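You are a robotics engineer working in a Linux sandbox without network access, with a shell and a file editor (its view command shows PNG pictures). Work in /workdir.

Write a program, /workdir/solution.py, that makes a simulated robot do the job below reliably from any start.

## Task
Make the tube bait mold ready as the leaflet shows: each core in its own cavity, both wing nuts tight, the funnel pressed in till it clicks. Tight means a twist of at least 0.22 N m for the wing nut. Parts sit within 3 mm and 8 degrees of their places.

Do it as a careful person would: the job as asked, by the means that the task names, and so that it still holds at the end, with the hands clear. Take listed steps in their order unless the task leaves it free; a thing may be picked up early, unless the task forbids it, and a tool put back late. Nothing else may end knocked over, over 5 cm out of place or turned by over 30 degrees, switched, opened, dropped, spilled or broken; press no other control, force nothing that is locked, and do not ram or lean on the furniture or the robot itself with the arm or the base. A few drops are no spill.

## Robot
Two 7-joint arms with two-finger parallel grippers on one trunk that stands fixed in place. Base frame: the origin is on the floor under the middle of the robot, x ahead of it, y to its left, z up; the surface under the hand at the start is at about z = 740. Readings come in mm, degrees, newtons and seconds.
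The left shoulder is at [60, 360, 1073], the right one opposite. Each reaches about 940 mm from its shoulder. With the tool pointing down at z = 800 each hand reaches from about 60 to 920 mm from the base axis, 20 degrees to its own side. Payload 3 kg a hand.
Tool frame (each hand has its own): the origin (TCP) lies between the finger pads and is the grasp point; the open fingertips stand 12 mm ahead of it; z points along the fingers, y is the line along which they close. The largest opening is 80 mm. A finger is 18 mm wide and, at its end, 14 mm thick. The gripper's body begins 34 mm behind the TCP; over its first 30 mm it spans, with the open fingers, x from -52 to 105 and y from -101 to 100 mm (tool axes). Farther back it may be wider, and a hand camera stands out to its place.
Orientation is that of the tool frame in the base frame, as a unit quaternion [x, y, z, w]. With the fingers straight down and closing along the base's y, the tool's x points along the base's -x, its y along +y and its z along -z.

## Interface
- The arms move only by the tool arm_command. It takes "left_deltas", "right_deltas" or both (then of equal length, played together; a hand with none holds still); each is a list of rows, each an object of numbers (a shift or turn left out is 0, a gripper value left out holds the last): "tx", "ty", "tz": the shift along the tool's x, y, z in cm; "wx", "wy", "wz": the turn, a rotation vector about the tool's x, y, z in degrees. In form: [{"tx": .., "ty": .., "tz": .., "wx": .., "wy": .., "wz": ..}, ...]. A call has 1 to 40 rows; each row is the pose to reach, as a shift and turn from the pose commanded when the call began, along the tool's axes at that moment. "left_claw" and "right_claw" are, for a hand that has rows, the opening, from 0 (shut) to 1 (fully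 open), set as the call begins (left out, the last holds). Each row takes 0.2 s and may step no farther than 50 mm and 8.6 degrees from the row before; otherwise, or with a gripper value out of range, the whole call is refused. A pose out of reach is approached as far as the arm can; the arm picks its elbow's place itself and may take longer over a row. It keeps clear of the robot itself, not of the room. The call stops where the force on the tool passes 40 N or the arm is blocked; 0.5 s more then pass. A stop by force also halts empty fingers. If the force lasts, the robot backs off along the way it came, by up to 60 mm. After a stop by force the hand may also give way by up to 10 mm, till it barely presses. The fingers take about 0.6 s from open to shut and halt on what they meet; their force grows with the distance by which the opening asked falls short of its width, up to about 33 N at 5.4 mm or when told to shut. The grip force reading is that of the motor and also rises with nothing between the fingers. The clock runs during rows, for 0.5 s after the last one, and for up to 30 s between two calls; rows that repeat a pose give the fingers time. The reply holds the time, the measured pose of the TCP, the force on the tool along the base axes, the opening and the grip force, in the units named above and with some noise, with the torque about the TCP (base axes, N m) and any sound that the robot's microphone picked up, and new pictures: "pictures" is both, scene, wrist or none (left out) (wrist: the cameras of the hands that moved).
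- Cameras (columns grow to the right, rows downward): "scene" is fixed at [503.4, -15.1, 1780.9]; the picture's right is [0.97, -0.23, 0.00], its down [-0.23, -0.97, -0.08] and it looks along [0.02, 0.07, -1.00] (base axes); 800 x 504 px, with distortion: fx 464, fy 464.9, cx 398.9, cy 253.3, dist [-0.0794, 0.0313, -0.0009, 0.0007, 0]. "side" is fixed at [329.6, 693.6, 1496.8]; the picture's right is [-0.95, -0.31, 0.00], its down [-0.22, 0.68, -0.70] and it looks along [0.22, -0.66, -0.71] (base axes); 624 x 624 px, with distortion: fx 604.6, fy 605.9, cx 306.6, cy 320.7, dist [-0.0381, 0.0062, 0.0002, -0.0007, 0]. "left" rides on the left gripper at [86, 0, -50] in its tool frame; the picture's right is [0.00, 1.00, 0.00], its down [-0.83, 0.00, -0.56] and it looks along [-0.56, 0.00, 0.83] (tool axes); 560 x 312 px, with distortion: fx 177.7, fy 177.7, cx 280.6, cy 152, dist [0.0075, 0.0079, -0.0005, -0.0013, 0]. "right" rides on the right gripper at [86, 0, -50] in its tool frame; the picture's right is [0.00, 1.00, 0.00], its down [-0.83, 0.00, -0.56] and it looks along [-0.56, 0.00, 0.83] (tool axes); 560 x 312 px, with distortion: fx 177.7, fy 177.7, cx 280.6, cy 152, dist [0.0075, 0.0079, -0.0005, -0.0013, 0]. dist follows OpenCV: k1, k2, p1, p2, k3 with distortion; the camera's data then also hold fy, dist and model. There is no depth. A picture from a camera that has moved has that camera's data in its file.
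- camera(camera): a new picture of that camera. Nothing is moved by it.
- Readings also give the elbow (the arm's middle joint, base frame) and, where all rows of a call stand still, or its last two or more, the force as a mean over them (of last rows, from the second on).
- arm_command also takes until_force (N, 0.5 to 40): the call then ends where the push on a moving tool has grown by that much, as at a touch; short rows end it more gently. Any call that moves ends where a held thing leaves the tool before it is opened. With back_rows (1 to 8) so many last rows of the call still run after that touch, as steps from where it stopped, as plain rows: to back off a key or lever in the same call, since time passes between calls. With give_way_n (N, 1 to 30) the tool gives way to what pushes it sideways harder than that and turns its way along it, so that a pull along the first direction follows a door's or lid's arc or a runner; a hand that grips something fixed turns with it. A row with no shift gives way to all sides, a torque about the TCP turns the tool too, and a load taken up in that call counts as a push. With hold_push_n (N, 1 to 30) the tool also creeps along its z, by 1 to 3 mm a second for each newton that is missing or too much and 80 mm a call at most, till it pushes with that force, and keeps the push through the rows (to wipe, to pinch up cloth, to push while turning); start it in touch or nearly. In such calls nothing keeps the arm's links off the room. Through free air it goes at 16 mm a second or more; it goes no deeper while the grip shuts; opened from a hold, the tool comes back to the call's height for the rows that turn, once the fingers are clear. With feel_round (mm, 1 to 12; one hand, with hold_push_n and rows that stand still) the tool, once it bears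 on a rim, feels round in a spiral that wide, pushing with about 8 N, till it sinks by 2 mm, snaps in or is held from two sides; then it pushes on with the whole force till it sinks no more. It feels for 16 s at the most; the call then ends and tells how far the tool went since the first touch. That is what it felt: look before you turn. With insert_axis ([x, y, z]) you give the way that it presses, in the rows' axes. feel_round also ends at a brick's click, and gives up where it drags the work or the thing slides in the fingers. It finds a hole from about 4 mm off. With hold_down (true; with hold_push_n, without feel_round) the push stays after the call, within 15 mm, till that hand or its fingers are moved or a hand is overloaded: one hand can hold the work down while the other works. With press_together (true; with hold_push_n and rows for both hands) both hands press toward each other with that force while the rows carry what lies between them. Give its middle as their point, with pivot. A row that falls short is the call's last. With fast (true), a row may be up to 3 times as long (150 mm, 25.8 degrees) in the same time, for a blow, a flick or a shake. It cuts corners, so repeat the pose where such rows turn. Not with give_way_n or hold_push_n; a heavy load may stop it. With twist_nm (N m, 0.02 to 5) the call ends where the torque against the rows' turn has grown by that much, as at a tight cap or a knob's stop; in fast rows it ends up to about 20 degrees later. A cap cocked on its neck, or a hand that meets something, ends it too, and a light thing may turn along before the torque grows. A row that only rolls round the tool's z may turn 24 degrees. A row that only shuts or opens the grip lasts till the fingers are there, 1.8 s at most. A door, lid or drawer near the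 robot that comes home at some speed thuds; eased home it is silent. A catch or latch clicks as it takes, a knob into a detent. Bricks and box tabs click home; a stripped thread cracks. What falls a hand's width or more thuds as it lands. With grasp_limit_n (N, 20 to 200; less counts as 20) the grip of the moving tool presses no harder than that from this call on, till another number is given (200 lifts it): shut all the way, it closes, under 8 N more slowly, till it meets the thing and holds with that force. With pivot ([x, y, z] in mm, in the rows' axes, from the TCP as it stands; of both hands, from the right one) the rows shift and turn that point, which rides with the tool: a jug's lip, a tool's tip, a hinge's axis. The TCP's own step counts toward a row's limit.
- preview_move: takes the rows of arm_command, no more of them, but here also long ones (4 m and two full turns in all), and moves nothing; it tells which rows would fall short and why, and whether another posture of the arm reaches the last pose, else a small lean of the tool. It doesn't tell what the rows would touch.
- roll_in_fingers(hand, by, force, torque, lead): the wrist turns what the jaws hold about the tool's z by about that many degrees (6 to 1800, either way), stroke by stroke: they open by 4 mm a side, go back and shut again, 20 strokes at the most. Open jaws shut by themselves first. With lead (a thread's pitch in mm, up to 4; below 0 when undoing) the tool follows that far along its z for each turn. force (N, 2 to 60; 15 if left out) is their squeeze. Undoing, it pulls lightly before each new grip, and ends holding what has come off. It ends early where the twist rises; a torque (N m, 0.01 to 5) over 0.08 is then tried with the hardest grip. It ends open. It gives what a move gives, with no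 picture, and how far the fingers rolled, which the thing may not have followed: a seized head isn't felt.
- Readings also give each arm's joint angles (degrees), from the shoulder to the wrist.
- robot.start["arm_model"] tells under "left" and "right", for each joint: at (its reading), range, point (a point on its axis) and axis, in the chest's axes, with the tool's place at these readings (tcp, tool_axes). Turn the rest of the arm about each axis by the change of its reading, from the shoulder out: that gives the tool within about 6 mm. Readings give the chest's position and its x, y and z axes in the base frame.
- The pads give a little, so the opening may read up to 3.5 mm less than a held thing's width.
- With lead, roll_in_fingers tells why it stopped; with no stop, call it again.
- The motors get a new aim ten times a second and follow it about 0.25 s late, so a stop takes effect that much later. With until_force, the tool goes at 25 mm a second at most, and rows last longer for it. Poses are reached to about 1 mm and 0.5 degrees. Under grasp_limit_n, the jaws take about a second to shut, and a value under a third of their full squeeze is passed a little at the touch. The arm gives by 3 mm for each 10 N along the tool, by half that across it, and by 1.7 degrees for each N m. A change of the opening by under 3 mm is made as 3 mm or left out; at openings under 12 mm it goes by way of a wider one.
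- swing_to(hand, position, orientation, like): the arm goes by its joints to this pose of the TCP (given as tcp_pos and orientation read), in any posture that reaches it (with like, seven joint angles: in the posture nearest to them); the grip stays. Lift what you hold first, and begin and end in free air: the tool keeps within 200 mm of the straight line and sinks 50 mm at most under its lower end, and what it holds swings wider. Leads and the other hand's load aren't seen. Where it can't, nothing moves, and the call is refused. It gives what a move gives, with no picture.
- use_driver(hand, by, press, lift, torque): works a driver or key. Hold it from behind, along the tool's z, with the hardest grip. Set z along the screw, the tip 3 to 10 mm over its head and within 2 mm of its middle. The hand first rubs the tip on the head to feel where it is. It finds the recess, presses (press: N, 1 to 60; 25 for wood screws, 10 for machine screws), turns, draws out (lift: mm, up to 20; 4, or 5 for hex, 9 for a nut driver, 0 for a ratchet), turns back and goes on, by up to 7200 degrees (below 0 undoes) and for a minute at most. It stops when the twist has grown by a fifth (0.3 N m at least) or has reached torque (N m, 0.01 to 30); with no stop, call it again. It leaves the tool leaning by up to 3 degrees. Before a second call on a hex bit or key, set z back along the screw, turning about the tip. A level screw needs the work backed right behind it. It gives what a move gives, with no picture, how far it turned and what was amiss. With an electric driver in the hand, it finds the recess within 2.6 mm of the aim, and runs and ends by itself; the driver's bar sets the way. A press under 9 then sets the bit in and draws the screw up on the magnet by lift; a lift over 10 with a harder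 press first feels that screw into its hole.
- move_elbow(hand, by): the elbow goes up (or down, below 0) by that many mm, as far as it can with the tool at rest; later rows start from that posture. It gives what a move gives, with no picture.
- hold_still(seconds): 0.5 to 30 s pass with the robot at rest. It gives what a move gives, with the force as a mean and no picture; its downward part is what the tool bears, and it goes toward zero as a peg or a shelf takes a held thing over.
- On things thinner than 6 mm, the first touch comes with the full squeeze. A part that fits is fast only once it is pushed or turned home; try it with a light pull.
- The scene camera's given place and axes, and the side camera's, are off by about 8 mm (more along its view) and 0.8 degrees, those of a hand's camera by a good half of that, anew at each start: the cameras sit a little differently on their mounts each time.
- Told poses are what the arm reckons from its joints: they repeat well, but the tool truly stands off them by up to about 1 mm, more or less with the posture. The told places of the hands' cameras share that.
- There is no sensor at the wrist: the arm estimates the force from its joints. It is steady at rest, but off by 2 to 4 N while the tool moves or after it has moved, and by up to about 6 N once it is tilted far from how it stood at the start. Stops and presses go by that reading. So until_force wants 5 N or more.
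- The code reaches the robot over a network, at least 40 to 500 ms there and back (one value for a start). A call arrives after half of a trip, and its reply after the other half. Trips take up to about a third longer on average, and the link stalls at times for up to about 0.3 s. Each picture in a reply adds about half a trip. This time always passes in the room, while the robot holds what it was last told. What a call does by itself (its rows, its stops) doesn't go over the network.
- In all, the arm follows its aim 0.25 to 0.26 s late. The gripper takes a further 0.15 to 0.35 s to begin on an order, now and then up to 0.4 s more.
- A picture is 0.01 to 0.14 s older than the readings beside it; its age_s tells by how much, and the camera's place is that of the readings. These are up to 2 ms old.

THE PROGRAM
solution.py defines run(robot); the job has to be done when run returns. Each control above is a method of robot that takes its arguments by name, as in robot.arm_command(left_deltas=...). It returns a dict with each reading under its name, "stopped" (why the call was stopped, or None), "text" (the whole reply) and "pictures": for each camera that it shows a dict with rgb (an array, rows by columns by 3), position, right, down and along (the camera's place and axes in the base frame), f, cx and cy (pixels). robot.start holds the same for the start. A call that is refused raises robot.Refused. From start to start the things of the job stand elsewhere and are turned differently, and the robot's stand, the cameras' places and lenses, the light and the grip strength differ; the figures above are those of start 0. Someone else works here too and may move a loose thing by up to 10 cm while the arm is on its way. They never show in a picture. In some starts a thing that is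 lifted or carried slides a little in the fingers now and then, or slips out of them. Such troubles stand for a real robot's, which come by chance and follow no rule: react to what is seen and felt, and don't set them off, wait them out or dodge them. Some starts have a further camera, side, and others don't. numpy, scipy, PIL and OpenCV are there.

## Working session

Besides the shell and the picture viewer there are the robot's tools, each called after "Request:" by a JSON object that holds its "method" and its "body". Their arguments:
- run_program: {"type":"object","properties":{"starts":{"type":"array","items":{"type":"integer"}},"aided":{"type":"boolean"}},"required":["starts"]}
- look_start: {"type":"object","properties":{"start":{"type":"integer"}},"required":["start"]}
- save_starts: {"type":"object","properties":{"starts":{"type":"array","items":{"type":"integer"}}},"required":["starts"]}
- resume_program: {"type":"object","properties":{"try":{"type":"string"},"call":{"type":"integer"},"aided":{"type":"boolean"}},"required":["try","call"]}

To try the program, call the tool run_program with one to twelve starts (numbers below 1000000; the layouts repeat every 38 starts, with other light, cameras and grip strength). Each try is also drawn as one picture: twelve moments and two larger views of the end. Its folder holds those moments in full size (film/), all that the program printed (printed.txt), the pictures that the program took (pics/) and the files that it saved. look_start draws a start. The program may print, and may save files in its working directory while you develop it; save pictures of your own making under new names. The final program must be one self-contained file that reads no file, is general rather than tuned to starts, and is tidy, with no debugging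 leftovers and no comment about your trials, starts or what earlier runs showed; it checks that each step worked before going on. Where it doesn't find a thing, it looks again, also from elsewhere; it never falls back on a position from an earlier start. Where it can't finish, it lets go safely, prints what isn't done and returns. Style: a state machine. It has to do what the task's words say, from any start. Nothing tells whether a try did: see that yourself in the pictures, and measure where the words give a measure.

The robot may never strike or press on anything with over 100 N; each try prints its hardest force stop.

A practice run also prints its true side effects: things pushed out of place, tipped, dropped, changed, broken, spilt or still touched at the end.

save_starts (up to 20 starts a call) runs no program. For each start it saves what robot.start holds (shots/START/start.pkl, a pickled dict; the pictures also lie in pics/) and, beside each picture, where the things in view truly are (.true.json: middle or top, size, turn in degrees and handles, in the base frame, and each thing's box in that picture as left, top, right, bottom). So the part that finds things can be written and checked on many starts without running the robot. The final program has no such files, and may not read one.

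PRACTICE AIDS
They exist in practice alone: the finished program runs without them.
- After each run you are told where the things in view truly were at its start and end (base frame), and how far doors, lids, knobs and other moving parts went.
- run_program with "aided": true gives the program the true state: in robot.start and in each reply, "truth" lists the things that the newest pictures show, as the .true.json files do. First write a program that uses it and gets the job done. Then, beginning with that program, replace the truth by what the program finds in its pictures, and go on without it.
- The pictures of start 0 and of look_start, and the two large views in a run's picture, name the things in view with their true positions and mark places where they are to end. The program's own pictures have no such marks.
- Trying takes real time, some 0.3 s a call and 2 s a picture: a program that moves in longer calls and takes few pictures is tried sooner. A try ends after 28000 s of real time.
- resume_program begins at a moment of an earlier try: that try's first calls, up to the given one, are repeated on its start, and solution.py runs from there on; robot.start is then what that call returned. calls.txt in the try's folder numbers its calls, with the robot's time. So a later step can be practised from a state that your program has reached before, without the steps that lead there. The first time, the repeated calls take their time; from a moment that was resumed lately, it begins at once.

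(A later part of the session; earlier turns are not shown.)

```bash
cd /workdir && grep -v '^      c\|^    pic' runs/017_start0/out.txt | cut -c1-170 | head -135
```

```text
EXPLORE red core  [call 0 clock 0 real 0]
   leaflet leaflet q1.27 [909.7 143.3 872.3] yaw -81 tilt 0 [0, 1, 2, 3, 4, 5]
SURVEY red core  [call 15 clock 37 real 33]
CALIBRATE red core  [call 44 clock 112 real 96]
   slab lower half q0.65 [572.1 128.2 768.3] yaw -90 tilt 0 [15, 12, 16, 9]
   again lower half q0.70 [569.7 129.1 768.2] yaw -90 tilt 0 [20, 21, 22, 23]
   judge lower half q0.74 [569.7 129.2 766.3] yaw -90 tilt 0 [20, 21, 22, 23]
   again lower half q0.58 [569.5 130.4 768.8] yaw -90 tilt 0 [24, 25, 26, 27]
   judge lower half q0.73 [569.5 129.5 767.3] yaw -90 tilt 0 [24, 25, 26, 27]
   cal left [569.8 129.1 738.7] -90.10 [ 0.9  0.5 -0.1  0.3  0.2  0.4]
   cal right [569.5 129.6 739.7] -89.98 [-3.8  1.4 -0.6  0.7 -0.2 -0.6]
FIND red core  [call 63 clock 175 real 151]
   slab rack q1.43 [ 664.5 -130.3  747.1] yaw 90 tilt 0 | off [-0.5 -0.3 -0.9] yaw -90 tilt 0 [9, 20, 24, 8]
   slab upper half q0.99 [ 488.3 -163.6  763. ] yaw -174 tilt 0 | off [-0.7 -0.6  0. ] yaw -174 tilt 0 [9, 7, 8, 6]
   found upper half q0.99 [ 488.3 -163.6  763. ] yaw -174 tilt 0 | off [-0.7 -0.6  0. ] yaw -174 tilt 0 [9, 7, 8]
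   found red core q1.15 [746.7 137.6 750.3] yaw -0 tilt 0 | off [-0.3 -0.4 -0.7] yaw -3 tilt 0 [27, 23, 21]
   found yellow core q1.06 [669.6 263.4 751.1] yaw -149 tilt 0 | off [-1.4 -2.6  0.1] yaw -146 tilt 0 [26, 20, 24]
   found green core q1.02 [714.1  85.  750.6] yaw -62 tilt 0 | off [-0.9  1.  -0.4] yaw -67 tilt 0 [23, 25, 27]
   found blue core q1.00 [675.9 355.  750.7] yaw 17 tilt 0 | off [-0.1 -1.  -0.3] yaw 18 tilt 0 [18, 16, 20]
   found funnel q1.09 [404.2 117.1 750.3] yaw 154 tilt 73 | off [ 1.2 -0.9 -0.7] yaw -116 tilt 73 [25, 23, 21]
   found wing nut q0.97 [505.1  -6.9 748.1] yaw -157 tilt 90 | off [ 0.1 -0.9  0.1] yaw -158 tilt 90 [24, 20, 26]
   found wing nut q0.96 [ 753.5 -127.3  747.6] yaw -37 tilt 90 | off [ 0.5  0.7 -0.4] yaw -39 tilt 90 [11, 9, 10]
   found dowel pin q0.62 [356.3 -71.5 753.1] yaw 0 tilt 0 | off [ 0.3 -0.5  0.1] yaw -152 tilt 0 [7, 12, 26]
CHOOSE red core  [call 63 clock 175 real 167]
   plan left cost 0.0 seats  w 16 pick [746.6 125.5 764.2] lean [-0.  0.] [0. 0.]
INSPECT red core  [call 63 clock 175 real 168]
   again red core q1.12 [746.6 137.5 750.7] yaw -2 tilt 0 | off [-0.4 -0.5 -0.3] yaw -3 tilt 0 [28, 29]
   plan left cost 0.0 seats  w 16 pick [746.1 125.3 764.6] lean [-0. -0.] [0. 0.]
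PICK red core  [call 69 clock 214 real 198]
   judge red core q1.12 [746.4 137.5 750.6] yaw -3 tilt 0 | off [-0.6 -0.5 -0.4] yaw -3 tilt 0 [30]
CARRY red core  [call 74 clock 227 real 209]
SEAT red core  [call 75 clock 233 real 216]
   held red core q1.00 [550.6 171.2 786.8] yaw -89 tilt 1 | off [ 0.6  0.2 -0.2] yaw -90 tilt 0 [31]
      moved [-0.2  0.  -0.4] [ 0.3 -0.4 -1.2]
   mold [569.6 129.3 738.9] moved [-0.2  0.3  0.1] -0.15
CHECK red core  [call 80 clock 242 real 228]
   sighted yes d[-0.1  0.7 -0.1] red core q1.02 [551.1 172.1 769.7] yaw -88 tilt 2 | off [ 0.1  0.1 -1.3] yaw -92 tilt 0 [32]
CHOOSE red core  [call 81 clock 243 real 229]
   plan left cost 0.0 seats  w 16 pick [662.1 276.  765. ] lean [0. 0.] [0. 0.]
INSPECT yellow core  [call 81 clock 243 real 230]
   again yellow core q0.97 [670.7 264.8 750.6] yaw -148 tilt 0 | off [-0.3 -1.2 -0.4] yaw -146 tilt 0 [33, 34]
   plan left cost 0.0 seats  w 16 pick [662.9 277.2 764.5] lean [-0. -0.] [0. 0.]
PICK yellow core  [call 86 clock 255 real 240]
   judge yellow core q1.03 [670.7 264.3 750.6] yaw -149 tilt 0 | off [-0.3 -1.7 -0.4] yaw -146 tilt 0 [35]
CARRY yellow core  [call 92 clock 270 real 254]
SEAT yellow core  [call 93 clock 275 real 261]
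   held yellow core q0.69 [553.4 143.4 786.2] yaw -90 tilt 2 | off [ 0.4 -0.6 -1.8] yaw -90 tilt 0 [36]
      moved [ 0.8 -0.   0.4] [0.1 2.  0.3]
   mold [569.8 129.  738.8] moved [-0.  -0.1  0. ] -0.07
CHECK yellow core  [call 98 clock 285 real 274]
   sighted yes d[-0.   0.4  0. ] yellow core q0.76 [553.6 144.2 769.9] yaw -87 tilt 1 | off [ 0.6  0.2 -1.1] yaw -90 tilt 0 [37]
CHOOSE yellow core  [call 99 clock 286 real 275]
   plan left cost 0.0 seats  w 16 pick [698.9  77.  764.4] lean [0. 0.] [0. 0.]
INSPECT green core  [call 99 clock 286 real 275]
   again green core q0.85 [715.   81.7 751.1] yaw -73 tilt 0 | off [ 0.  -2.3  0.1] yaw -67 tilt 0 [38, 39]
   plan left cost 0.0 seats  w 16 pick [698.7  76.5 765. ] lean [0. 0.] [0. 0.]
PICK green core  [call 104 clock 297 real 287]
   judge green core q0.85 [715.1  81.8 751.1] yaw -73 tilt 0 | off [ 0.1 -2.2  0.1] yaw -67 tilt 0 [40]
CARRY green core  [call 109 clock 311 real 298]
SEAT green core  [call 110 clock 314 real 304]
   held green core q0.81 [556.3 114.5 786. ] yaw -90 tilt 1 | off [ 0.3 -0.5 -2. ] yaw -91 tilt 1 [41]
      moved [ 0.  -0.   1.3] [0.  1.2 0.4]
   mold [570.  128.9 738.6] moved [ 0.2 -0.1 -0.1] 0.01
CHECK green core  [call 115 clock 324 real 317]
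   sighted yes d[0.2 0.7 0.4] green core q0.96 [556.1 116.1 770.5] yaw -89 tilt 1 | off [ 0.1  0.1 -0.5] yaw -90 tilt 0 [42]
CHOOSE green core  [call 116 clock 325 real 318]
   plan left cost 0.0 seats  w 16 pick [681.7 336.2 764.5] lean [-0. -0.] [0. 0.]
INSPECT blue core  [call 116 clock 325 real 318]
   again blue core q1.04 [676.4 355.7 750.7] yaw 17 tilt 0 | off [ 0.4 -0.3 -0.3] yaw 18 tilt 0 [43, 44]
   plan left cost 0.0 seats  w 16 pick [682.2 337.  764.5] lean [-0.  0.] [0. 0.]
PICK blue core  [call 121 clock 337 real 330]
   judge blue core q1.01 [677.1 355.2 750.6] yaw 15 tilt 0 | off [ 1.1 -0.8 -0.4] yaw 18 tilt 0 [45]
CARRY blue core  [call 127 clock 354 real 345]
SEAT blue core  [call 129 clock 361 real 355]
   held blue core q0.95 [558.7  87.  787. ] yaw -91 tilt 2 | off [-0.3  0.  -1. ] yaw -91 tilt 0 [46]
      moved [ 0.5 -0.   0.3] [0.2 1.7 0.6]
   mold [569.7 128.9 738.6] moved [-0.1 -0.2 -0.2] -0.04
CHECK blue core  [call 135 clock 376 real 376]
   sighted yes d[0.4 0.7 0.5] blue core q1.01 [558.8  88.2 770.6] yaw -89 tilt 1 | off [-0.2  0.2 -0.4] yaw -90 tilt 0 [47]
CHOOSE blue core  [call 136 clock 378 real 378]
   plan left cost 0.0 seats  w 10 pick [356.3 -71.5 766.8] lean [ 0. -0.] [0. 0.]
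INSPECT first dowel pin  [call 136 clock 378 real 378]
   again dowel pin q0.61 [355.9 -71.5 752.5] yaw 0 tilt 0 | off [-0.1 -0.5 -0.5] yaw -152 tilt 0 [48, 49]
   plan left cost 0.0 seats  w 10 pick [355.9 -71.5 766.2] lean [-0.  0.] [0. 0.]
PICK first dowel pin  [call 141 clock 390 real 390]
   judge dowel pin q0.70 [356.4 -71.  752.4] yaw -0 tilt 0 | off [ 0.4 -0.  -0.6] yaw -152 tilt 0 [50]
CARRY first dowel pin  [call 146 clock 401 real 400]
SEAT first dowel pin  [call 148 clock 408 real 409]
   held dowel pin q0.64 [599.5 196.2 788.8] yaw 30 tilt 2 | off [-0.5 -0.8 -1.2] yaw -76 tilt 0 [51]
      moved [-0.8 -0.   0.1] [ 0.  -1.5  0. ]
   mold [569.5 129.5 739.1] moved [-0.2  0.4  0.3] -0.14
CHECK first dowel pin  [call 153 clock 418 real 422]
   sighted yes d[-0.2  0.1 -0.2] dowel pin q0.65 [599.8 197.1 768.3] yaw -90 tilt 1 | off [-0.2 -0.9 -1.7] yaw -76 tilt 0 [52]
CHOOSE first dowel pin  [call 154 clock 419 real 423]
!! second dowel pin: it is not in sight
RECOVER second dowel pin  [call 154 clock 419 real 423]
SURVEY second dowel pin  [call 156 clock 422 real 426]
FIND second dowel pin  [call 193 clock 519 real 513]
   slab rack q1.51 [ 664.9 -130.3  746.9] yaw 90 tilt 0 | off [-0.1 -0.3 -1.1] yaw -90 tilt 0 [66, 64, 67, 63]
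   slab upper half q0.98 [ 488.3 -163.5  763. ] yaw -174 tilt 0 | off [-0.7 -0.5  0. ] yaw -174 tilt 0 [64, 62, 63, 61]
   found upper half q0.98 [ 488.3 -163.5  763. ] yaw -174 tilt 0 | off [-0.7 -0.5  0. ] yaw -174 tilt 0 [64, 62, 63]
   found funnel q1.10 [403.9 116.9 749.6] yaw 158 tilt 73 | off [ 0.9 -1.1 -1.4] yaw -116 tilt 73 [68, 53, 69]
   found wing nut q0.97 [505.1  -7.  747.5] yaw -157 tilt 90 | off [ 0.1 -1.  -0.5] yaw -158 tilt 90 [67, 69, 68]
   found wing nut q0.94 [ 753.8 -127.4  747.7] yaw -38 tilt 90 | off [ 0.8  0.6 -0.3] yaw -39 tilt 90 [66, 64, 65]
CHOOSE second dowel pin  [call 193 clock 519 real 522]
!! second dowel pin: it is not in sight
RECOVER second dowel pin  [call 193 clock 519 real 522]
SURVEY second dowel pin  [call 195 clock 530 real 529]
FIND second dowel pin  [call 233 clock 632 real 613]
   slab rack q1.47 [ 664.7 -130.1  747.6] yaw 90 tilt 0 | off [-0.3 -0.1 -0.4] yaw -90 tilt 0 [81, 80, 73]
   slab upper half q0.97 [ 488.6 -163.6  763.1] yaw -174 tilt 0 | off [-0.4 -0.6  0.1] yaw -174 tilt 0 [81, 79, 80, 78]
   found upper half q0.97 [ 488.6 -163.6  763.1] yaw -174 tilt 0 | off [-0.4 -0.6  0.1] yaw -174 tilt 0 [81, 79, 80]
   found funnel q1.02 [403.7 117.2 749.8] yaw 156 tilt 73 | off [ 0.7 -0.8 -1.2] yaw -116 tilt 73 [70, 86, 79]
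   found wing nut q1.00 [505.4  -7.2 747.7] yaw -159 tilt 90 | off [ 0.4 -1.2 -0.3] yaw -158 tilt 90 [84, 81, 73]
   found wing nut q0.93 [ 754.  -127.6  747.7] yaw -38 tilt 90 | off [ 1.   0.4 -0.3] yaw -39 tilt 90 [83, 82, 81]
   found dowel pin q0.67 [579.1 -48.4 752.8] yaw 0 tilt 0 | off [ 0.1 -0.4 -0.2] yaw -130 tilt 0 [86, 81, 73]
CHOOSE second dowel pin  [call 233 clock 632 real 621]
   plan right cost 0.2 seats  w 10 pick [578.6 -49.2 766.4] lean [ 8.7 -5. ] [-5.  -8.7]
INSPECT second dowel pin  [call 233 clock 632 real 621]
   again dowel pin q0.72 [578.9 -49.  752.9] yaw -0 tilt 0 | off [-0.1 -1.  -0.1] yaw -130 tilt 0 [87, 88]
   plan right cost 0.3 seats  w 10 pick [579.6 -48.3 766.4] lean [-7.1  7.1] [-7.  -7.1]
PICK second dowel pin  [call 239 clock 659 real 643]
   judge dowel pin q0.68 [579.  -48.9 752.8] yaw -0 tilt 0 | off [-0.  -0.9 -0.2] yaw -130 tilt 0 [89]
CARRY second dowel pin  [call 244 clock 671 real 652]
SEAT second dowel pin  [call 245 clock 676 real 660]
   held dowel pin q0.30 [599.5  62.3 789.6] yaw -135 tilt 0 | off [-0.5 -0.7 -0.4] yaw -38 tilt 0 [90]
      moved [-0.3  0.  -0.3] [ 0.  -0.2  0. ]
   mold [570.1 129.1 740.2] moved [ 0.5 -0.5  0.5] -0.03
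CHECK second dowel pin  [call 250 clock 687 real 671]
   sighted yes d[ 0.3 -0.5 -0.7] dowel pin q0.47 [599.7  61.  768.8] yaw -90 tilt 1 | off [-0.3 -1.  -1.2] yaw -38 tilt 0 [91]
CHOOSE second dowel pin  [call 251 clock 688 real 672]
REVIEW second dowel pin  [call 251 clock 688 real 672]
   mold [569.8 129.3 739.8] moved [ 0.3 -0.3  0.1] -0.03
   sighted yes d[-0.1  0.  -0.7] red core q0.98 [550.9 171.1 770.5] yaw -91 tilt 1 | off [-0.1 -0.9 -0.5] yaw -92 tilt 0 [92, 93]
   sighted yes d[ 0.  -0.5 -0.3] yellow core q1.00 [553.5 143.  771.1] yaw -89 tilt 1 | off [ 0.5 -1.   0.1] yaw -90 tilt 0 [92, 93]
```

```bash
cd /workdir && grep -v '^      c\|^    pic' runs/017_start0/out.txt | cut -c1-170 | tail -n +140 | grep -v 'slab\|found\|^CHOOSE' | head -90
```

```text
   plan left cost 0.0 seats  w 22 pick [ 488.6 -163.7  776.6] lean [0. 0.] [0. 0.]
INSPECT upper half  [call 256 clock 700 real 683]
   again upper half q0.93 [ 488.  -164.4  762.4] yaw -174 tilt 0 | off [-1.  -1.4 -0.6] yaw -174 tilt 0 [94, 95]
   plan left cost 0.0 seats  w 22 pick [ 488.  -164.4  775.9] lean [-0.1 -0. ] [0. 0.]
PICK upper half  [call 263 clock 723 real 702]
   judge upper half q0.92 [ 488.1 -164.4  762.3] yaw -174 tilt 0 | off [-0.9 -1.4 -0.7] yaw -174 tilt 0 [96]
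CARRY upper half  [call 268 clock 734 real 712]
SEAT upper half  [call 269 clock 739 real 720]
   held upper half q0.77 [568.8 129.4 826.2] yaw -90 tilt 0 | off [-0.2 -0.6 -0.8] yaw -90 tilt 0 [97]
      moved [ 0.2 -0.  -0. ] [-0. -0. -0.]
   mold [569.8 128.8 739.1] moved [-0.  -0.2  0.4] 0.04
CHECK upper half  [call 275 clock 753 real 739]
   sighted yes d[ 0.3 -0.4  0.5] upper half q0.82 [569.9 128.8 790.3] yaw -90 tilt 0 | off [-0.1 -1.2 -0.7] yaw -90 tilt 0 [98]
   plan right cost 6.2 to [480.  -80.  747.6]  w 39 pick [502.9  -0.8 754.8] lean [4.7 1.8] [-2.5 -4.3]
INSPECT first wing nut  [call 276 clock 754 real 743]
   again wing nut q0.92 [505.7  -7.2 748.4] yaw -159 tilt 90 | off [ 0.7 -1.2  0.4] yaw -158 tilt 90 [99, 100]
   plan right cost 6.2 to [480.  -90.  747.6]  w 39 pick [503.2  -0.8 755.6] lean [4.7 1.8] [ 2.5 -4.3]
PICK first wing nut  [call 282 clock 774 real 763]
   judge wing nut q0.94 [505.2  -6.9 748.4] yaw -158 tilt 90 | off [ 0.2 -0.9  0.4] yaw -158 tilt 90 [101]
CARRY first wing nut  [call 287 clock 788 real 774]
SET_DOWN first wing nut  [call 288 clock 794 real 780]
   plan right cost 4.4 to [ 490. -100.  750.]  w 39 pick [487.6 -85.6 756.1] lean [-22.5  39. ] [22.5 39. ]
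INSPECT first wing nut  [call 291 clock 801 real 790]
   again wing nut q0.89 [482.7 -92.1 747.7] yaw 119 tilt 88 | off [ 0.7 -1.1 -0.3] yaw 120 tilt 90 [102, 103]
   plan right cost 4.3 to [480. -80. 750.]  w 39 pick [489.3 -88.5 756.4] lean [-20.8  37.9] [22.5 39. ]
PICK first wing nut  [call 296 clock 814 real 804]
   judge wing nut q1.00 [481.9 -91.9 747.7] yaw 120 tilt 88 | off [-0.1 -0.9 -0.3] yaw 120 tilt 90 [104]
!! first wing nut: the fingers did not get hold of it as planned
RECOVER first wing nut  [call 301 clock 831 real 816]
SURVEY first wing nut  [call 303 clock 834 real 820]
FIND first wing nut  [call 339 clock 928 real 894]
   mold [569.6 128.9 738.8] moved [-0.2 -0.2  0.1] 0.17
   sighted NO d[ 0.2 -1.2 -3.1] wing nut q0.06 [563.9 195.9 797.5] yaw -16 tilt 1 | off [ 81.9 298.9  49.5] yaw 66 tilt 90 [119, 120, 121]
   plan right cost 4.5 to [ 500. -100.  750.]  w 39 pick [ 488.7 -107.4  756.4] lean [18.7 40.1] [22.5 39. ]
INSPECT first wing nut  [call 339 clock 928 real 902]
   again wing nut q1.12 [ 481.5 -104.2  748. ] yaw 65 tilt 91 | off [-0.5 -1.2  0. ] yaw 66 tilt 90 [122, 123]
   plan right cost 4.6 to [ 480. -100.  750.]  w 39 pick [ 486.7 -106.6  756.8] lean [12.9 28.5] [ 0. 60.]
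PICK first wing nut  [call 345 clock 955 real 926]
   judge wing nut q0.77 [ 481.9 -103.8  748. ] yaw 65 tilt 91 | off [-0.1 -0.8 -0. ] yaw 66 tilt 90 [124]
!! first wing nut: the fingers did not get hold of it as planned
RECOVER first wing nut  [call 350 clock 972 real 941]
SURVEY first wing nut  [call 352 clock 975 real 944]
FIND first wing nut  [call 387 clock 1066 real 1017]
   mold [569.6 128.8 738.9] moved [-0.2 -0.2  0.1] 0.07
   sighted NO d[-0.  -0.5 -3.5] wing nut q0.06 [563.4 196.4 797.2] yaw -29 tilt 1 | off [ 92.4 306.4  49.2] yaw 20 tilt 90 [138, 139, 140]
   plan right cost 5.0 to [490. -90. 750.]  w 39 pick [ 473.3 -117.2  756. ] lean [46.1 17.1] [20.  34.6]
INSPECT first wing nut  [call 387 clock 1066 real 1025]
   again wing nut q1.12 [ 471.3 -110.   748. ] yaw 18 tilt 90 | off [0.3 0.  0. ] yaw 20 tilt 90 [141, 142]
   plan right cost 4.8 to [470. -80. 750.]  w 39 pick [ 473.7 -117.4  756.6] lean [42.5 13.7] [22.5 39. ]
PICK first wing nut  [call 393 clock 1093 real 1048]
   judge wing nut q0.94 [ 470.6 -109.4  748. ] yaw 19 tilt 90 | off [-0.4  0.6 -0. ] yaw 20 tilt 90 [143]
!! first wing nut: the fingers did not get hold of it as planned
RECOVER first wing nut  [call 398 clock 1109 real 1058]
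SURVEY first wing nut  [call 400 clock 1112 real 1061]
FIND first wing nut  [call 436 clock 1209 real 1139]
   mold [569.8 128.9 738.9] moved [ 0.  -0.2  0.1] 0.06
   sighted NO d[ 0.6  0.2 -6. ] wing nut q0.09 [564.6 197.  794.8] yaw 4 tilt 1 | off [109.6 297.   46.8] yaw -10 tilt 90 [158, 159, 160]
   plan left cost 5.1 to [450. -90. 750.]  w 39 pick [ 453.  -107.7  755.8] lean [45.7 -7.7] [22.5 39. ]
INSPECT first wing nut  [call 436 clock 1209 real 1147]
   again wing nut q1.08 [ 453.7 -100.4  747.4] yaw -11 tilt 89 | off [-1.3 -0.4 -0.6] yaw -10 tilt 90 [161, 162]
   plan left cost 4.7 to [ 450. -110.  750.]  w 39 pick [ 452.1 -108.7  755.7] lean [48.6 -9.2] [20.  34.6]
PICK first wing nut  [call 440 clock 1227 real 1164]
   judge wing nut q0.72 [454.  -99.3 747.4] yaw -10 tilt 89 | off [-1.   0.7 -0.6] yaw -10 tilt 90 [163]
CARRY first wing nut  [call 445 clock 1244 real 1177]
SET_DOWN first wing nut  [call 447 clock 1252 real 1186]
   plan right cost 0.8 seats  w 15 pick [ 450. -110.  754.] lean [ 0. -0.] [0. 0.]
INSPECT first wing nut  [call 450 clock 1260 real 1193]
   again wing nut q0.78 [ 450.9 -109.1  750.6] yaw 74 tilt 0 | off [-0.1 -0.1 -0.4] yaw -105 tilt 0 [164, 165]
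   plan right cost 1.1 seats  w 15 pick [ 450.9 -109.1  753.6] lean [ 0. -0.] [0. 0.]
PICK first wing nut  [call 458 clock 1286 real 1213]
   judge wing nut q0.56 [ 451.  -109.4  750.5] yaw 73 tilt 0 | off [ 0.  -0.4 -0.5] yaw -105 tilt 0 [166]
CARRY first wing nut  [call 463 clock 1298 real 1223]
SEAT first wing nut  [call 465 clock 1305 real 1231]
   held wing nut q0.49 [563.8 198.2 815.8] yaw 104 tilt 0 | off [ 0.8 -0.8 -0.2] yaw -73 tilt 0 [167]
      moved [ 0.1 -0.3  0.2] [-0.  -0.   0.9]
   mold [570.  129.7 740. ] moved [0.5 0.1 0.3] -0.03
CHECK first wing nut  [call 470 clock 1314 real 1240]
   sighted yes d[ 0.3  0.2 -0.3] wing nut q0.58 [563.7 197.6 801.4] yaw -74 tilt 1 | off [-0.3 -0.4 -0.6] yaw -68 tilt 0 [168]
TIGHTEN first wing nut  [call 471 clock 1315 real 1242]
   mold [570.  129.6 740. ] moved [0.5 0.  0.3] 0.00
   sighted yes d[ 0.1  0.  -0.2] wing nut q0.56 [563.9 197.5 801.7] yaw -74 tilt 1 | off [-0.1 -0.5 -0.3] yaw -68 tilt 0 [169]
   sighted yes d[-0.  -0.1 -7.5] wing nut q0.65 [563.7 197.7 794.4] yaw -92 tilt 1 | off [-0.3 -0.3 -0.6] yaw -92 tilt 0 [170]
   plan right cost 2.9 to [ 520.  -100.   747.6] loose w 24 pick [ 753.9 -128.   753.3] lean [0. 0.] [ 0. -0.]
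INSPECT second wing nut  [call 626 clock 1646 real 1799]
   again wing nut q1.03 [ 753.3 -127.3  748.1] yaw -38 tilt 90 | off [0.3 0.7 0.1] yaw -39 tilt 90 [171, 172]
   plan right cost 2.7 to [ 520.  -100.   747.6] loose w 25 pick [ 753.2 -127.9  753.6] lean [0. 0.] [0. 0.]
PICK second wing nut  [call 631 clock 1662 real 1815]
   judge wing nut q0.88 [ 754.  -128.1  748.2] yaw -38 tilt 90 | off [ 1.  -0.1  0.2] yaw -39 tilt 90 [173]
CARRY second wing nut  [call 637 clock 1687 real 1837]
SET_DOWN second wing nut  [call 638 clock 1692 real 1847]
```

```bash
cd /workdir && f=runs/017_start0/out.txt; p(){ awk -v a=$1 -v b=$2 '/^      c/{n=substr($1,2)+0; if(n>=a&&n<=b) print substr($0,7,260)}' $f; echo; }; p 299 302; p 348 350; p 443 448; p 466 486; p 600 626; p 638 660
```

```text
c299 r 2 {'pictures': 'wrist'} [488.7, -88.0, 791.0] F [1.4, 1.7, -0.1] Mz 0.06 w 52.9 q [-105  -63  126   94   40   96  -24] 
c300 r 15 {'until_force': 8} [488.8, -87.6, 756.1] F [0.3, 0.5, -0.1] Mz 0.09 w 52.9 q [-106  -66  128   92   42   94  -24] 
c301 r 2 {'right_claw': 0.0} [488.8, -87.7, 756.1] F [1.3, 2.9, -0.4] Mz 0.09 w 11.6 q [-106  -66  128   92   42   94  -24] 
c302 r 2 {'right_claw': 0.32} [488.8, -87.7, 756.1] F [1.5, 2.7, -0.3] Mz 0.08 w 25.6 q [-106  -66  128   92   42   94  -24] 

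c348 r 2 {'pictures': 'wrist'} [486.7, -106.4, 791.9] F [1.1, 0.2, -0.1] Mz 0.05 w 53.0 q [-120  -38  142  118   50   67 -167] 
c349 r 15 {'until_force': 8} [487.2, -106.4, 756.6] F [0.9, 1.2, 0.5] Mz 0.04 w 53.0 q [-119  -44  142  116   55   67 -170] 
c350 r 2 {'right_claw': 0.0} [487.3, -106.5, 756.5] F [0.5, 0.4, 0.2] Mz -0.13 w 11.6 q [-119  -44  142  116   55   67 -170] 

c443 l 2 {'pictures': 'wrist'} [452.3, -108.0, 790.4] F [0.7, -1.1, -1.8] Mz 0.26 w 53.0 q [-79 -86 112  73  34  92 -63] 
c444 l 15 {'until_force': 8} [452.7, -107.1, 756.2] F [1.9, -2.5, -0.2] Mz 0.17 w 53.0 q [-82 -86 116  71  31  89 -59] 
c445 l 2 {'left_claw': 0.0} [452.7, -107.2, 756.3] F [1.9, -2.6, -0.2] Mz 0.17 w 37.8 q [-82 -86 116  71  31  89 -59] 
c446 l 24  [453.9, -112.8, 823.2] F [0.2, 0.1, -3.3] Mz 0.05 w 37.8 q [-102  -56  139   81   35   86 -169] 
c447 l 7  [455.3, -112.3, 777.4] F [0.7, 0.5, -1.9] Mz 0.01 w 37.8 q [-107  -60  144   79   38   84 -182] 
c448 l 16 {'until_force': 6} [455.6, -113.0, 760.2] F [-0.7, 1.8, 2.9] Mz 0.13 w 37.6 q [-107  -62  144   78   39   84 -182] 

c466 r 2 {'pictures': 'wrist'} [563.5, 198.7, 819.4] F [-0.1, -1.1, 0.3] Mz 0.01 w 15.0 q [-104  -65  136   69   45   63  -76] 
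c467 r 1  [563.5, 198.6, 817.1] F [-0.2, -0.2, 1.1] Mz -0.07 w 15.0 q [-105  -66  136   68   45   63  -76] 
c468 r 12 {'until_force': 8} [564.0, 198.1, 805.7] F [-0.5, -0.4, 1.0] Mz -0.21 w 15.0 q [-105  -66  137   69   46   62  -78] ['stopped in row 12 (right hand): the force on the tool changed by as much as was asked']
c469 r 2 {'right_claw': 0.36} [564.0, 198.1, 805.7] F [-0.4, -0.1, 1.0] Mz -0.22 w 29.0 q [-105  -66  137   69   46   62  -78] 
c470 r 6  [564.1, 197.7, 840.4] F [0.0, -0.1, -1.4] Mz -0.34 w 29.0 q [-104  -63  135   70   45   64  -77] 
c471 r 2 {'pictures': 'wrist'} [564.0, 197.9, 840.6] F [-0.1, 0.1, -0.7] Mz -0.32 w 29.0 q [-104  -63  135   70   45   64  -77] 
c472 r 2 {'right_claw': 0.62} [564.0, 197.9, 840.5] F [0.0, 0.0, -0.8] Mz -0.33 w 50.0 q [-104  -63  135   70   45   64  -77] 
c473 r 5  [562.8, 198.1, 834.7] F [-1.1, -0.2, -0.3] Mz -0.07 w 50.0 q [-104  -64  135   70   45   64  -77] 
c474 r 2 {'pictures': 'wrist'} [562.8, 198.1, 834.8] F [-1.0, -0.2, -0.3] Mz -0.07 w 50.0 q [-104  -64  135   70   45   64  -77] 
c475 r 1  [564.1, 197.7, 834.6] F [-0.7, 0.6, 0.1] Mz -0.21 w 50.0 q [-104  -64  135   70   45   64  -76] 
c476 r 16 {'until_force': 8} [563.8, 197.4, 800.6] F [0.3, 0.2, 0.8] Mz 0.0 w 50.0 q [-105  -67  136   68   46   62  -77] 
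c477 r 2 {'right_claw': 0.0} [563.9, 198.0, 800.8] F [1.9, 1.4, 2.0] Mz -0.02 w 15.1 q [-105  -67  136   69   47   61  -78] 
c478 r 17 {'hold_push_n': 6, 'twist_nm': 0.35} [564.1, 197.3, 800.2] F [-0.9, 0.5, 4.9] Mz -0.17 w 14.4 q [-100  -73  125   68   59   67   17] 
c479 r 2 {'right_claw': 0.62} [564.1, 197.3, 800.1] F [-1.1, 0.5, 0.7] Mz -0.19 w 50.4 q [-100  -73  125   68   59   67   17] 
c480 r 24  [563.4, 197.9, 797.7] F [-0.7, -1.5, -0.6] Mz -0.12 w 50.4 q [-106  -66  140   68   42   60 -122] 
c481 r 6  [563.8, 198.4, 800.1] F [-1.4, -0.1, -1.2] Mz -0.2 w 50.4 q [-108  -65  142   69   41   60 -158] 
c482 r 2 {'right_claw': 0.0} [564.2, 197.4, 800.0] F [-0.6, 0.6, -1.0] Mz -0.14 w 14.4 q [-108  -65  142   69   41   60 -158] 
c483 r 30 {'hold_push_n': 6, 'twist_nm': 0.35} [563.8, 197.5, 799.4] F [-3.3, -2.1, 4.6] Mz -0.05 w 14.4 q [-98 -75 121  68  63  68  16] 
c484 r 2 {'right_claw': 0.62} [563.9, 197.5, 799.4] F [-0.6, -0.9, -1.1] Mz -0.05 w 50.4 q [-98 -75 121  68  63  68  16] 
c485 r 24  [564.7, 197.1, 796.9] F [-0.7, -0.3, 0.1] Mz -0.1 w 50.4 q [-103  -69  133   68   50   63 -120] 
c486 r 7  [563.2, 198.3, 799.6] F [1.3, -0.3, -0.1] Mz -0.09 w 50.4 q [-106  -66  139   68   44   61 -159] 

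c600 r 1  [564.3, 197.8, 799.1] F [-0.3, -1.0, 0.2] Mz 0.04 w 14.6 q [-97 -77 119  67  65  70 -48] 
c601 r 1  [564.3, 197.8, 799.1] F [-0.7, -0.6, 0.2] Mz 0.01 w 14.6 q [-97 -77 119  67  65  70 -48] 
c602 r 1  [564.3, 197.8, 799.1] F [-1.1, -0.7, 0.6] Mz 0.07 w 14.6 q [-97 -77 119  67  65  70 -48] 
c603 r 1  [564.3, 197.8, 799.1] F [-0.5, -1.2, 0.1] Mz -0.03 w 14.6 q [-97 -77 119  67  65  70 -48] 
c604 r 1  [564.3, 197.7, 799.1] F [-0.4, -1.1, -1.4] Mz 0.18 w 14.7 q [-97 -77 118  67  66  70 -45] 
c605 r 1  [564.3, 197.7, 799.1] F [0.2, -0.6, -1.6] Mz 0.26 w 14.7 q [-97 -77 118  67  66  70 -44] 
c606 r 1  [564.3, 197.7, 799.1] F [0.0, -0.6, -1.5] Mz 0.06 w 14.7 q [-97 -77 118  67  66  70 -44] 
c607 r 1  [564.3, 197.7, 799.1] F [0.5, -0.6, -1.5] Mz 0.21 w 14.7 q [-97 -77 118  67  66  70 -44] 
c608 r 1  [564.3, 197.7, 799.1] F [-0.3, -0.6, -1.3] Mz 0.01 w 14.7 q [-97 -77 118  67  66  70 -44] 
c609 r 1  [564.3, 197.6, 799.1] F [0.4, -1.5, -0.8] Mz 0.48 w 14.8 q [-97 -77 118  67  66  70 -41] 
c610 r 1  [564.3, 197.6, 799.1] F [-0.7, -0.8, -0.5] Mz 0.2 w 14.8 q [-97 -77 118  67  66  70 -40] 
c611 r 1  [564.3, 197.6, 799.1] F [0.2, -1.1, -0.9] Mz 0.42 w 14.8 q [-97 -77 118  67  66  70 -40] 
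c612 r 1  [564.3, 197.6, 799.1] F [-0.5, -1.1, -0.3] Mz 0.12 w 14.8 q [-97 -77 118  67  66  70 -40] 
c613 r 1  [564.3, 197.6, 799.1] F [-0.2, -1.0, -0.6] Mz 0.12 w 14.8 q [-97 -77 118  67  66  70 -40] 
c614 r 1  [564.3, 197.6, 799.1] F [-0.2, -0.9, -0.6] Mz 0.47 w 14.8 q [-97 -77 118  67  66  70 -37] 
c615 r 1  [564.2, 197.5, 799.2] F [0.1, -0.5, -0.5] Mz 0.32 w 14.8 q [-97 -77 118  67  66  70 -37] 
c616 r 1  [564.2, 197.5, 799.2] F [-1.0, -0.9, -0.2] Mz 0.15 w 14.8 q [-97 -77 118  67  66  70 -37] 
c617 r 1  [564.2, 197.5, 799.2] F [0.0, -0.8, -0.6] Mz 0.21 w 14.8 q [-97 -77 118  67  66  70 -37] 
c618 r 1  [564.2, 197.5, 799.2] F [-0.2, -0.6, -0.4] Mz 0.24 w 14.8 q [-97 -77 118  67  66  70 -37] 
c619 r 1  [564.2, 197.5, 799.2] F [-1.1, -2.5, -0.3] Mz 0.55 w 15.0 q [-97 -78 118  67  66  70 -33] 
c620 r 1  [564.2, 197.5, 799.2] F [-0.8, -2.4, -0.3] Mz 0.43 w 15.0 q [-97 -78 118  67  66  70 -33] 
c621 r 1  [564.2, 197.5, 799.2] F [0.3, -2.2, -0.7] Mz 0.58 w 15.0 q [-97 -78 118  67  66  70 -33] 
c622 r 1  [564.2, 197.5, 799.2] F [0.0, -0.6, -0.5] Mz 0.48 w 15.0 q [-97 -78 118  67  66  70 -33] 
c623 r 1  [564.2, 197.5, 799.2] F [-0.4, -2.0, -0.5] Mz 0.44 w 15.0 q [-97 -78 118  67  66  70 -33] 
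c624 r 2 {'right_claw': 0.62} [564.3, 198.0, 799.4] F [0.0, -0.2, -0.5] Mz -0.05 w 50.0 q [-97 -78 118  67  66  70 -32] 
c625 r 6  [564.3, 197.5, 834.0] F [-0.5, -0.4, -2.3] Mz -0.29 w 50.0 q [-96 -75 116  68  65  73 -32] 
c626 r 2 {'pictures': 'wrist'} [564.2, 197.7, 834.1] F [-0.8, -0.2, -2.4] Mz -0.3 w 50.0 q [-96 -75 116  68  65  73 -32] 

c638 r 20  [519.3, -100.8, 768.1] F [-1.4, -0.5, 1.2] Mz 0.17 w 15.9 q [-81 -69 113 123  82  60  12] 
c639 r 16 {'until_force': 6} [519.1, -100.8, 753.7] F [-0.4, -0.3, 1.5] Mz -0.02 w 15.9 q [-82 -70 114 122  84  59  11] ['stopped in row 16 (right hand): the force on the tool changed by as much as was asked']
c640 r 2 {'right_claw': 0.37} [519.1, -100.7, 753.7] F [-0.4, -0.4, 1.5] Mz -0.01 w 30.0 q [-82 -70 114 122  84  59  11] 
c641 r 6  [519.1, -101.1, 788.4] F [0.1, 0.8, -1.9] Mz -0.33 w 30.0 q [-80 -67 110 124  80  61  12] 
c642 r 2 {'right_claw': 1.0} [519.2, -101.1, 788.5] F [0.1, 0.9, -2.0] Mz -0.33 w 80.0 q [-80 -67 110 124  80  61  12] 
c643 r 21  [398.3, -489.8, 1030.0] F [1.0, 1.3, -1.2] Mz -0.1 w 80.0 q [-82 -55  56 152  45  73 -58] 
c644 l 24  [528.9, -100.8, 811.8] F [0.3, -0.4, -1.0] Mz 0.03 w 79.6 q [-93 -54 131  98  51  52  16] 
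c645 l 2  [529.5, -101.9, 809.2] F [0.6, -0.2, 0.3] Mz 0.12 w 79.6 q [-94 -55 131  98  51  52  16] 
c646 l 2 {'pictures': 'wrist'} [529.5, -101.9, 809.3] F [0.6, -0.2, 0.2] Mz 0.12 w 79.6 q [-94 -55 131  98  51  52  16] 
c647 l 18  [519.9, -109.7, 809.0] F [1.0, 0.5, -1.0] Mz -0.09 w 79.6 q [-100  -48  142  100   40   46  -58] 
c648 l 2 {'pictures': 'wrist'} [519.9, -109.6, 808.9] F [1.1, 0.7, -1.0] Mz -0.09 w 79.6 q [-100  -48  142  100   40   46  -58] 
c649 l 2 {'left_claw': 0.66} [520.0, -109.6, 808.9] F [1.0, 0.6, -0.9] Mz -0.1 w 52.6 q [-100  -48  142  100   40   46  -58] 
c650 l 17  [511.6, -109.0, 790.5] F [2.0, -1.6, -0.6] Mz 0.28 w 52.6 q [-101  -58  150   84  -16   66  -54] 
c651 l 2 {'pictures': 'wrist'} [511.5, -109.0, 790.5] F [1.8, -1.6, -0.7] Mz 0.27 w 52.6 q [-101  -58  150   84  -16   66  -54] 
c652 l 15 {'until_force': 8} [512.1, -107.1, 756.1] F [3.4, -2.5, -1.5] Mz 0.4 w 52.6 q [-98 -64 145  82  -8  64 -56] 
c653 l 2 {'left_claw': 0.0} [512.1, -107.1, 756.2] F [3.3, -2.5, -1.5] Mz 0.4 w 37.5 q [-98 -64 145  82  -8  64 -56] 
c654 l 24  [514.7, -107.3, 786.2] F [0.1, 0.2, -0.1] Mz 0.09 w 37.5 q [-102  -69  123   85   82   91 -149] 
c655 l 1  [514.6, -107.3, 776.8] F [-0.1, 0.0, -0.9] Mz -0.08 w 37.5 q [-103  -70  123   84   83   91 -149] 
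c656 l 16 {'until_force': 6} [514.9, -107.7, 759.1] F [-0.3, 0.2, 0.5] Mz 0.07 w 37.2 q [-103  -71  124   83   84   90 -149] ['stopped in row 16 (left hand): the force on the tool changed by as much as was asked']
c657 l 2 {'left_claw': 0.64} [514.9, -107.7, 759.1] F [-0.4, 0.3, 0.4] Mz 0.08 w 51.1 q [-103  -71  124   83   84   90 -149] 
c658 l 6  [514.2, -107.5, 794.5] F [0.0, 0.0, -1.5] Mz -0.04 w 51.1 q [-102  -68  122   85   82   92 -148] 
c659 l 2 {'left_claw': 1.0} [514.2, -107.6, 794.3] F [0.0, 0.1, -1.5] Mz -0.03 w 80.0 q [-102  -68  122   85   82   92 -148] 
c660 l 12  [502.7, -114.7, 810.9] F [0.9, 0.2, -1.2] Mz -0.1 w 80.0 q [ -76  -79  105   98   81   74 -131] 
```

```bash
cd /workdir && ls && wc -l src/*
```

```text
dev
pics
runs
shots
solution.py
src
start0
view
  154 src/10_geometry.py
  196 src/20_parts.py
  244 src/30_views.py
  182 src/40_finding.py
  172 src/50_arm.py
   92 src/60_room.py
  167 src/70_plans.py
  499 src/80_job.py
 1706 total
```

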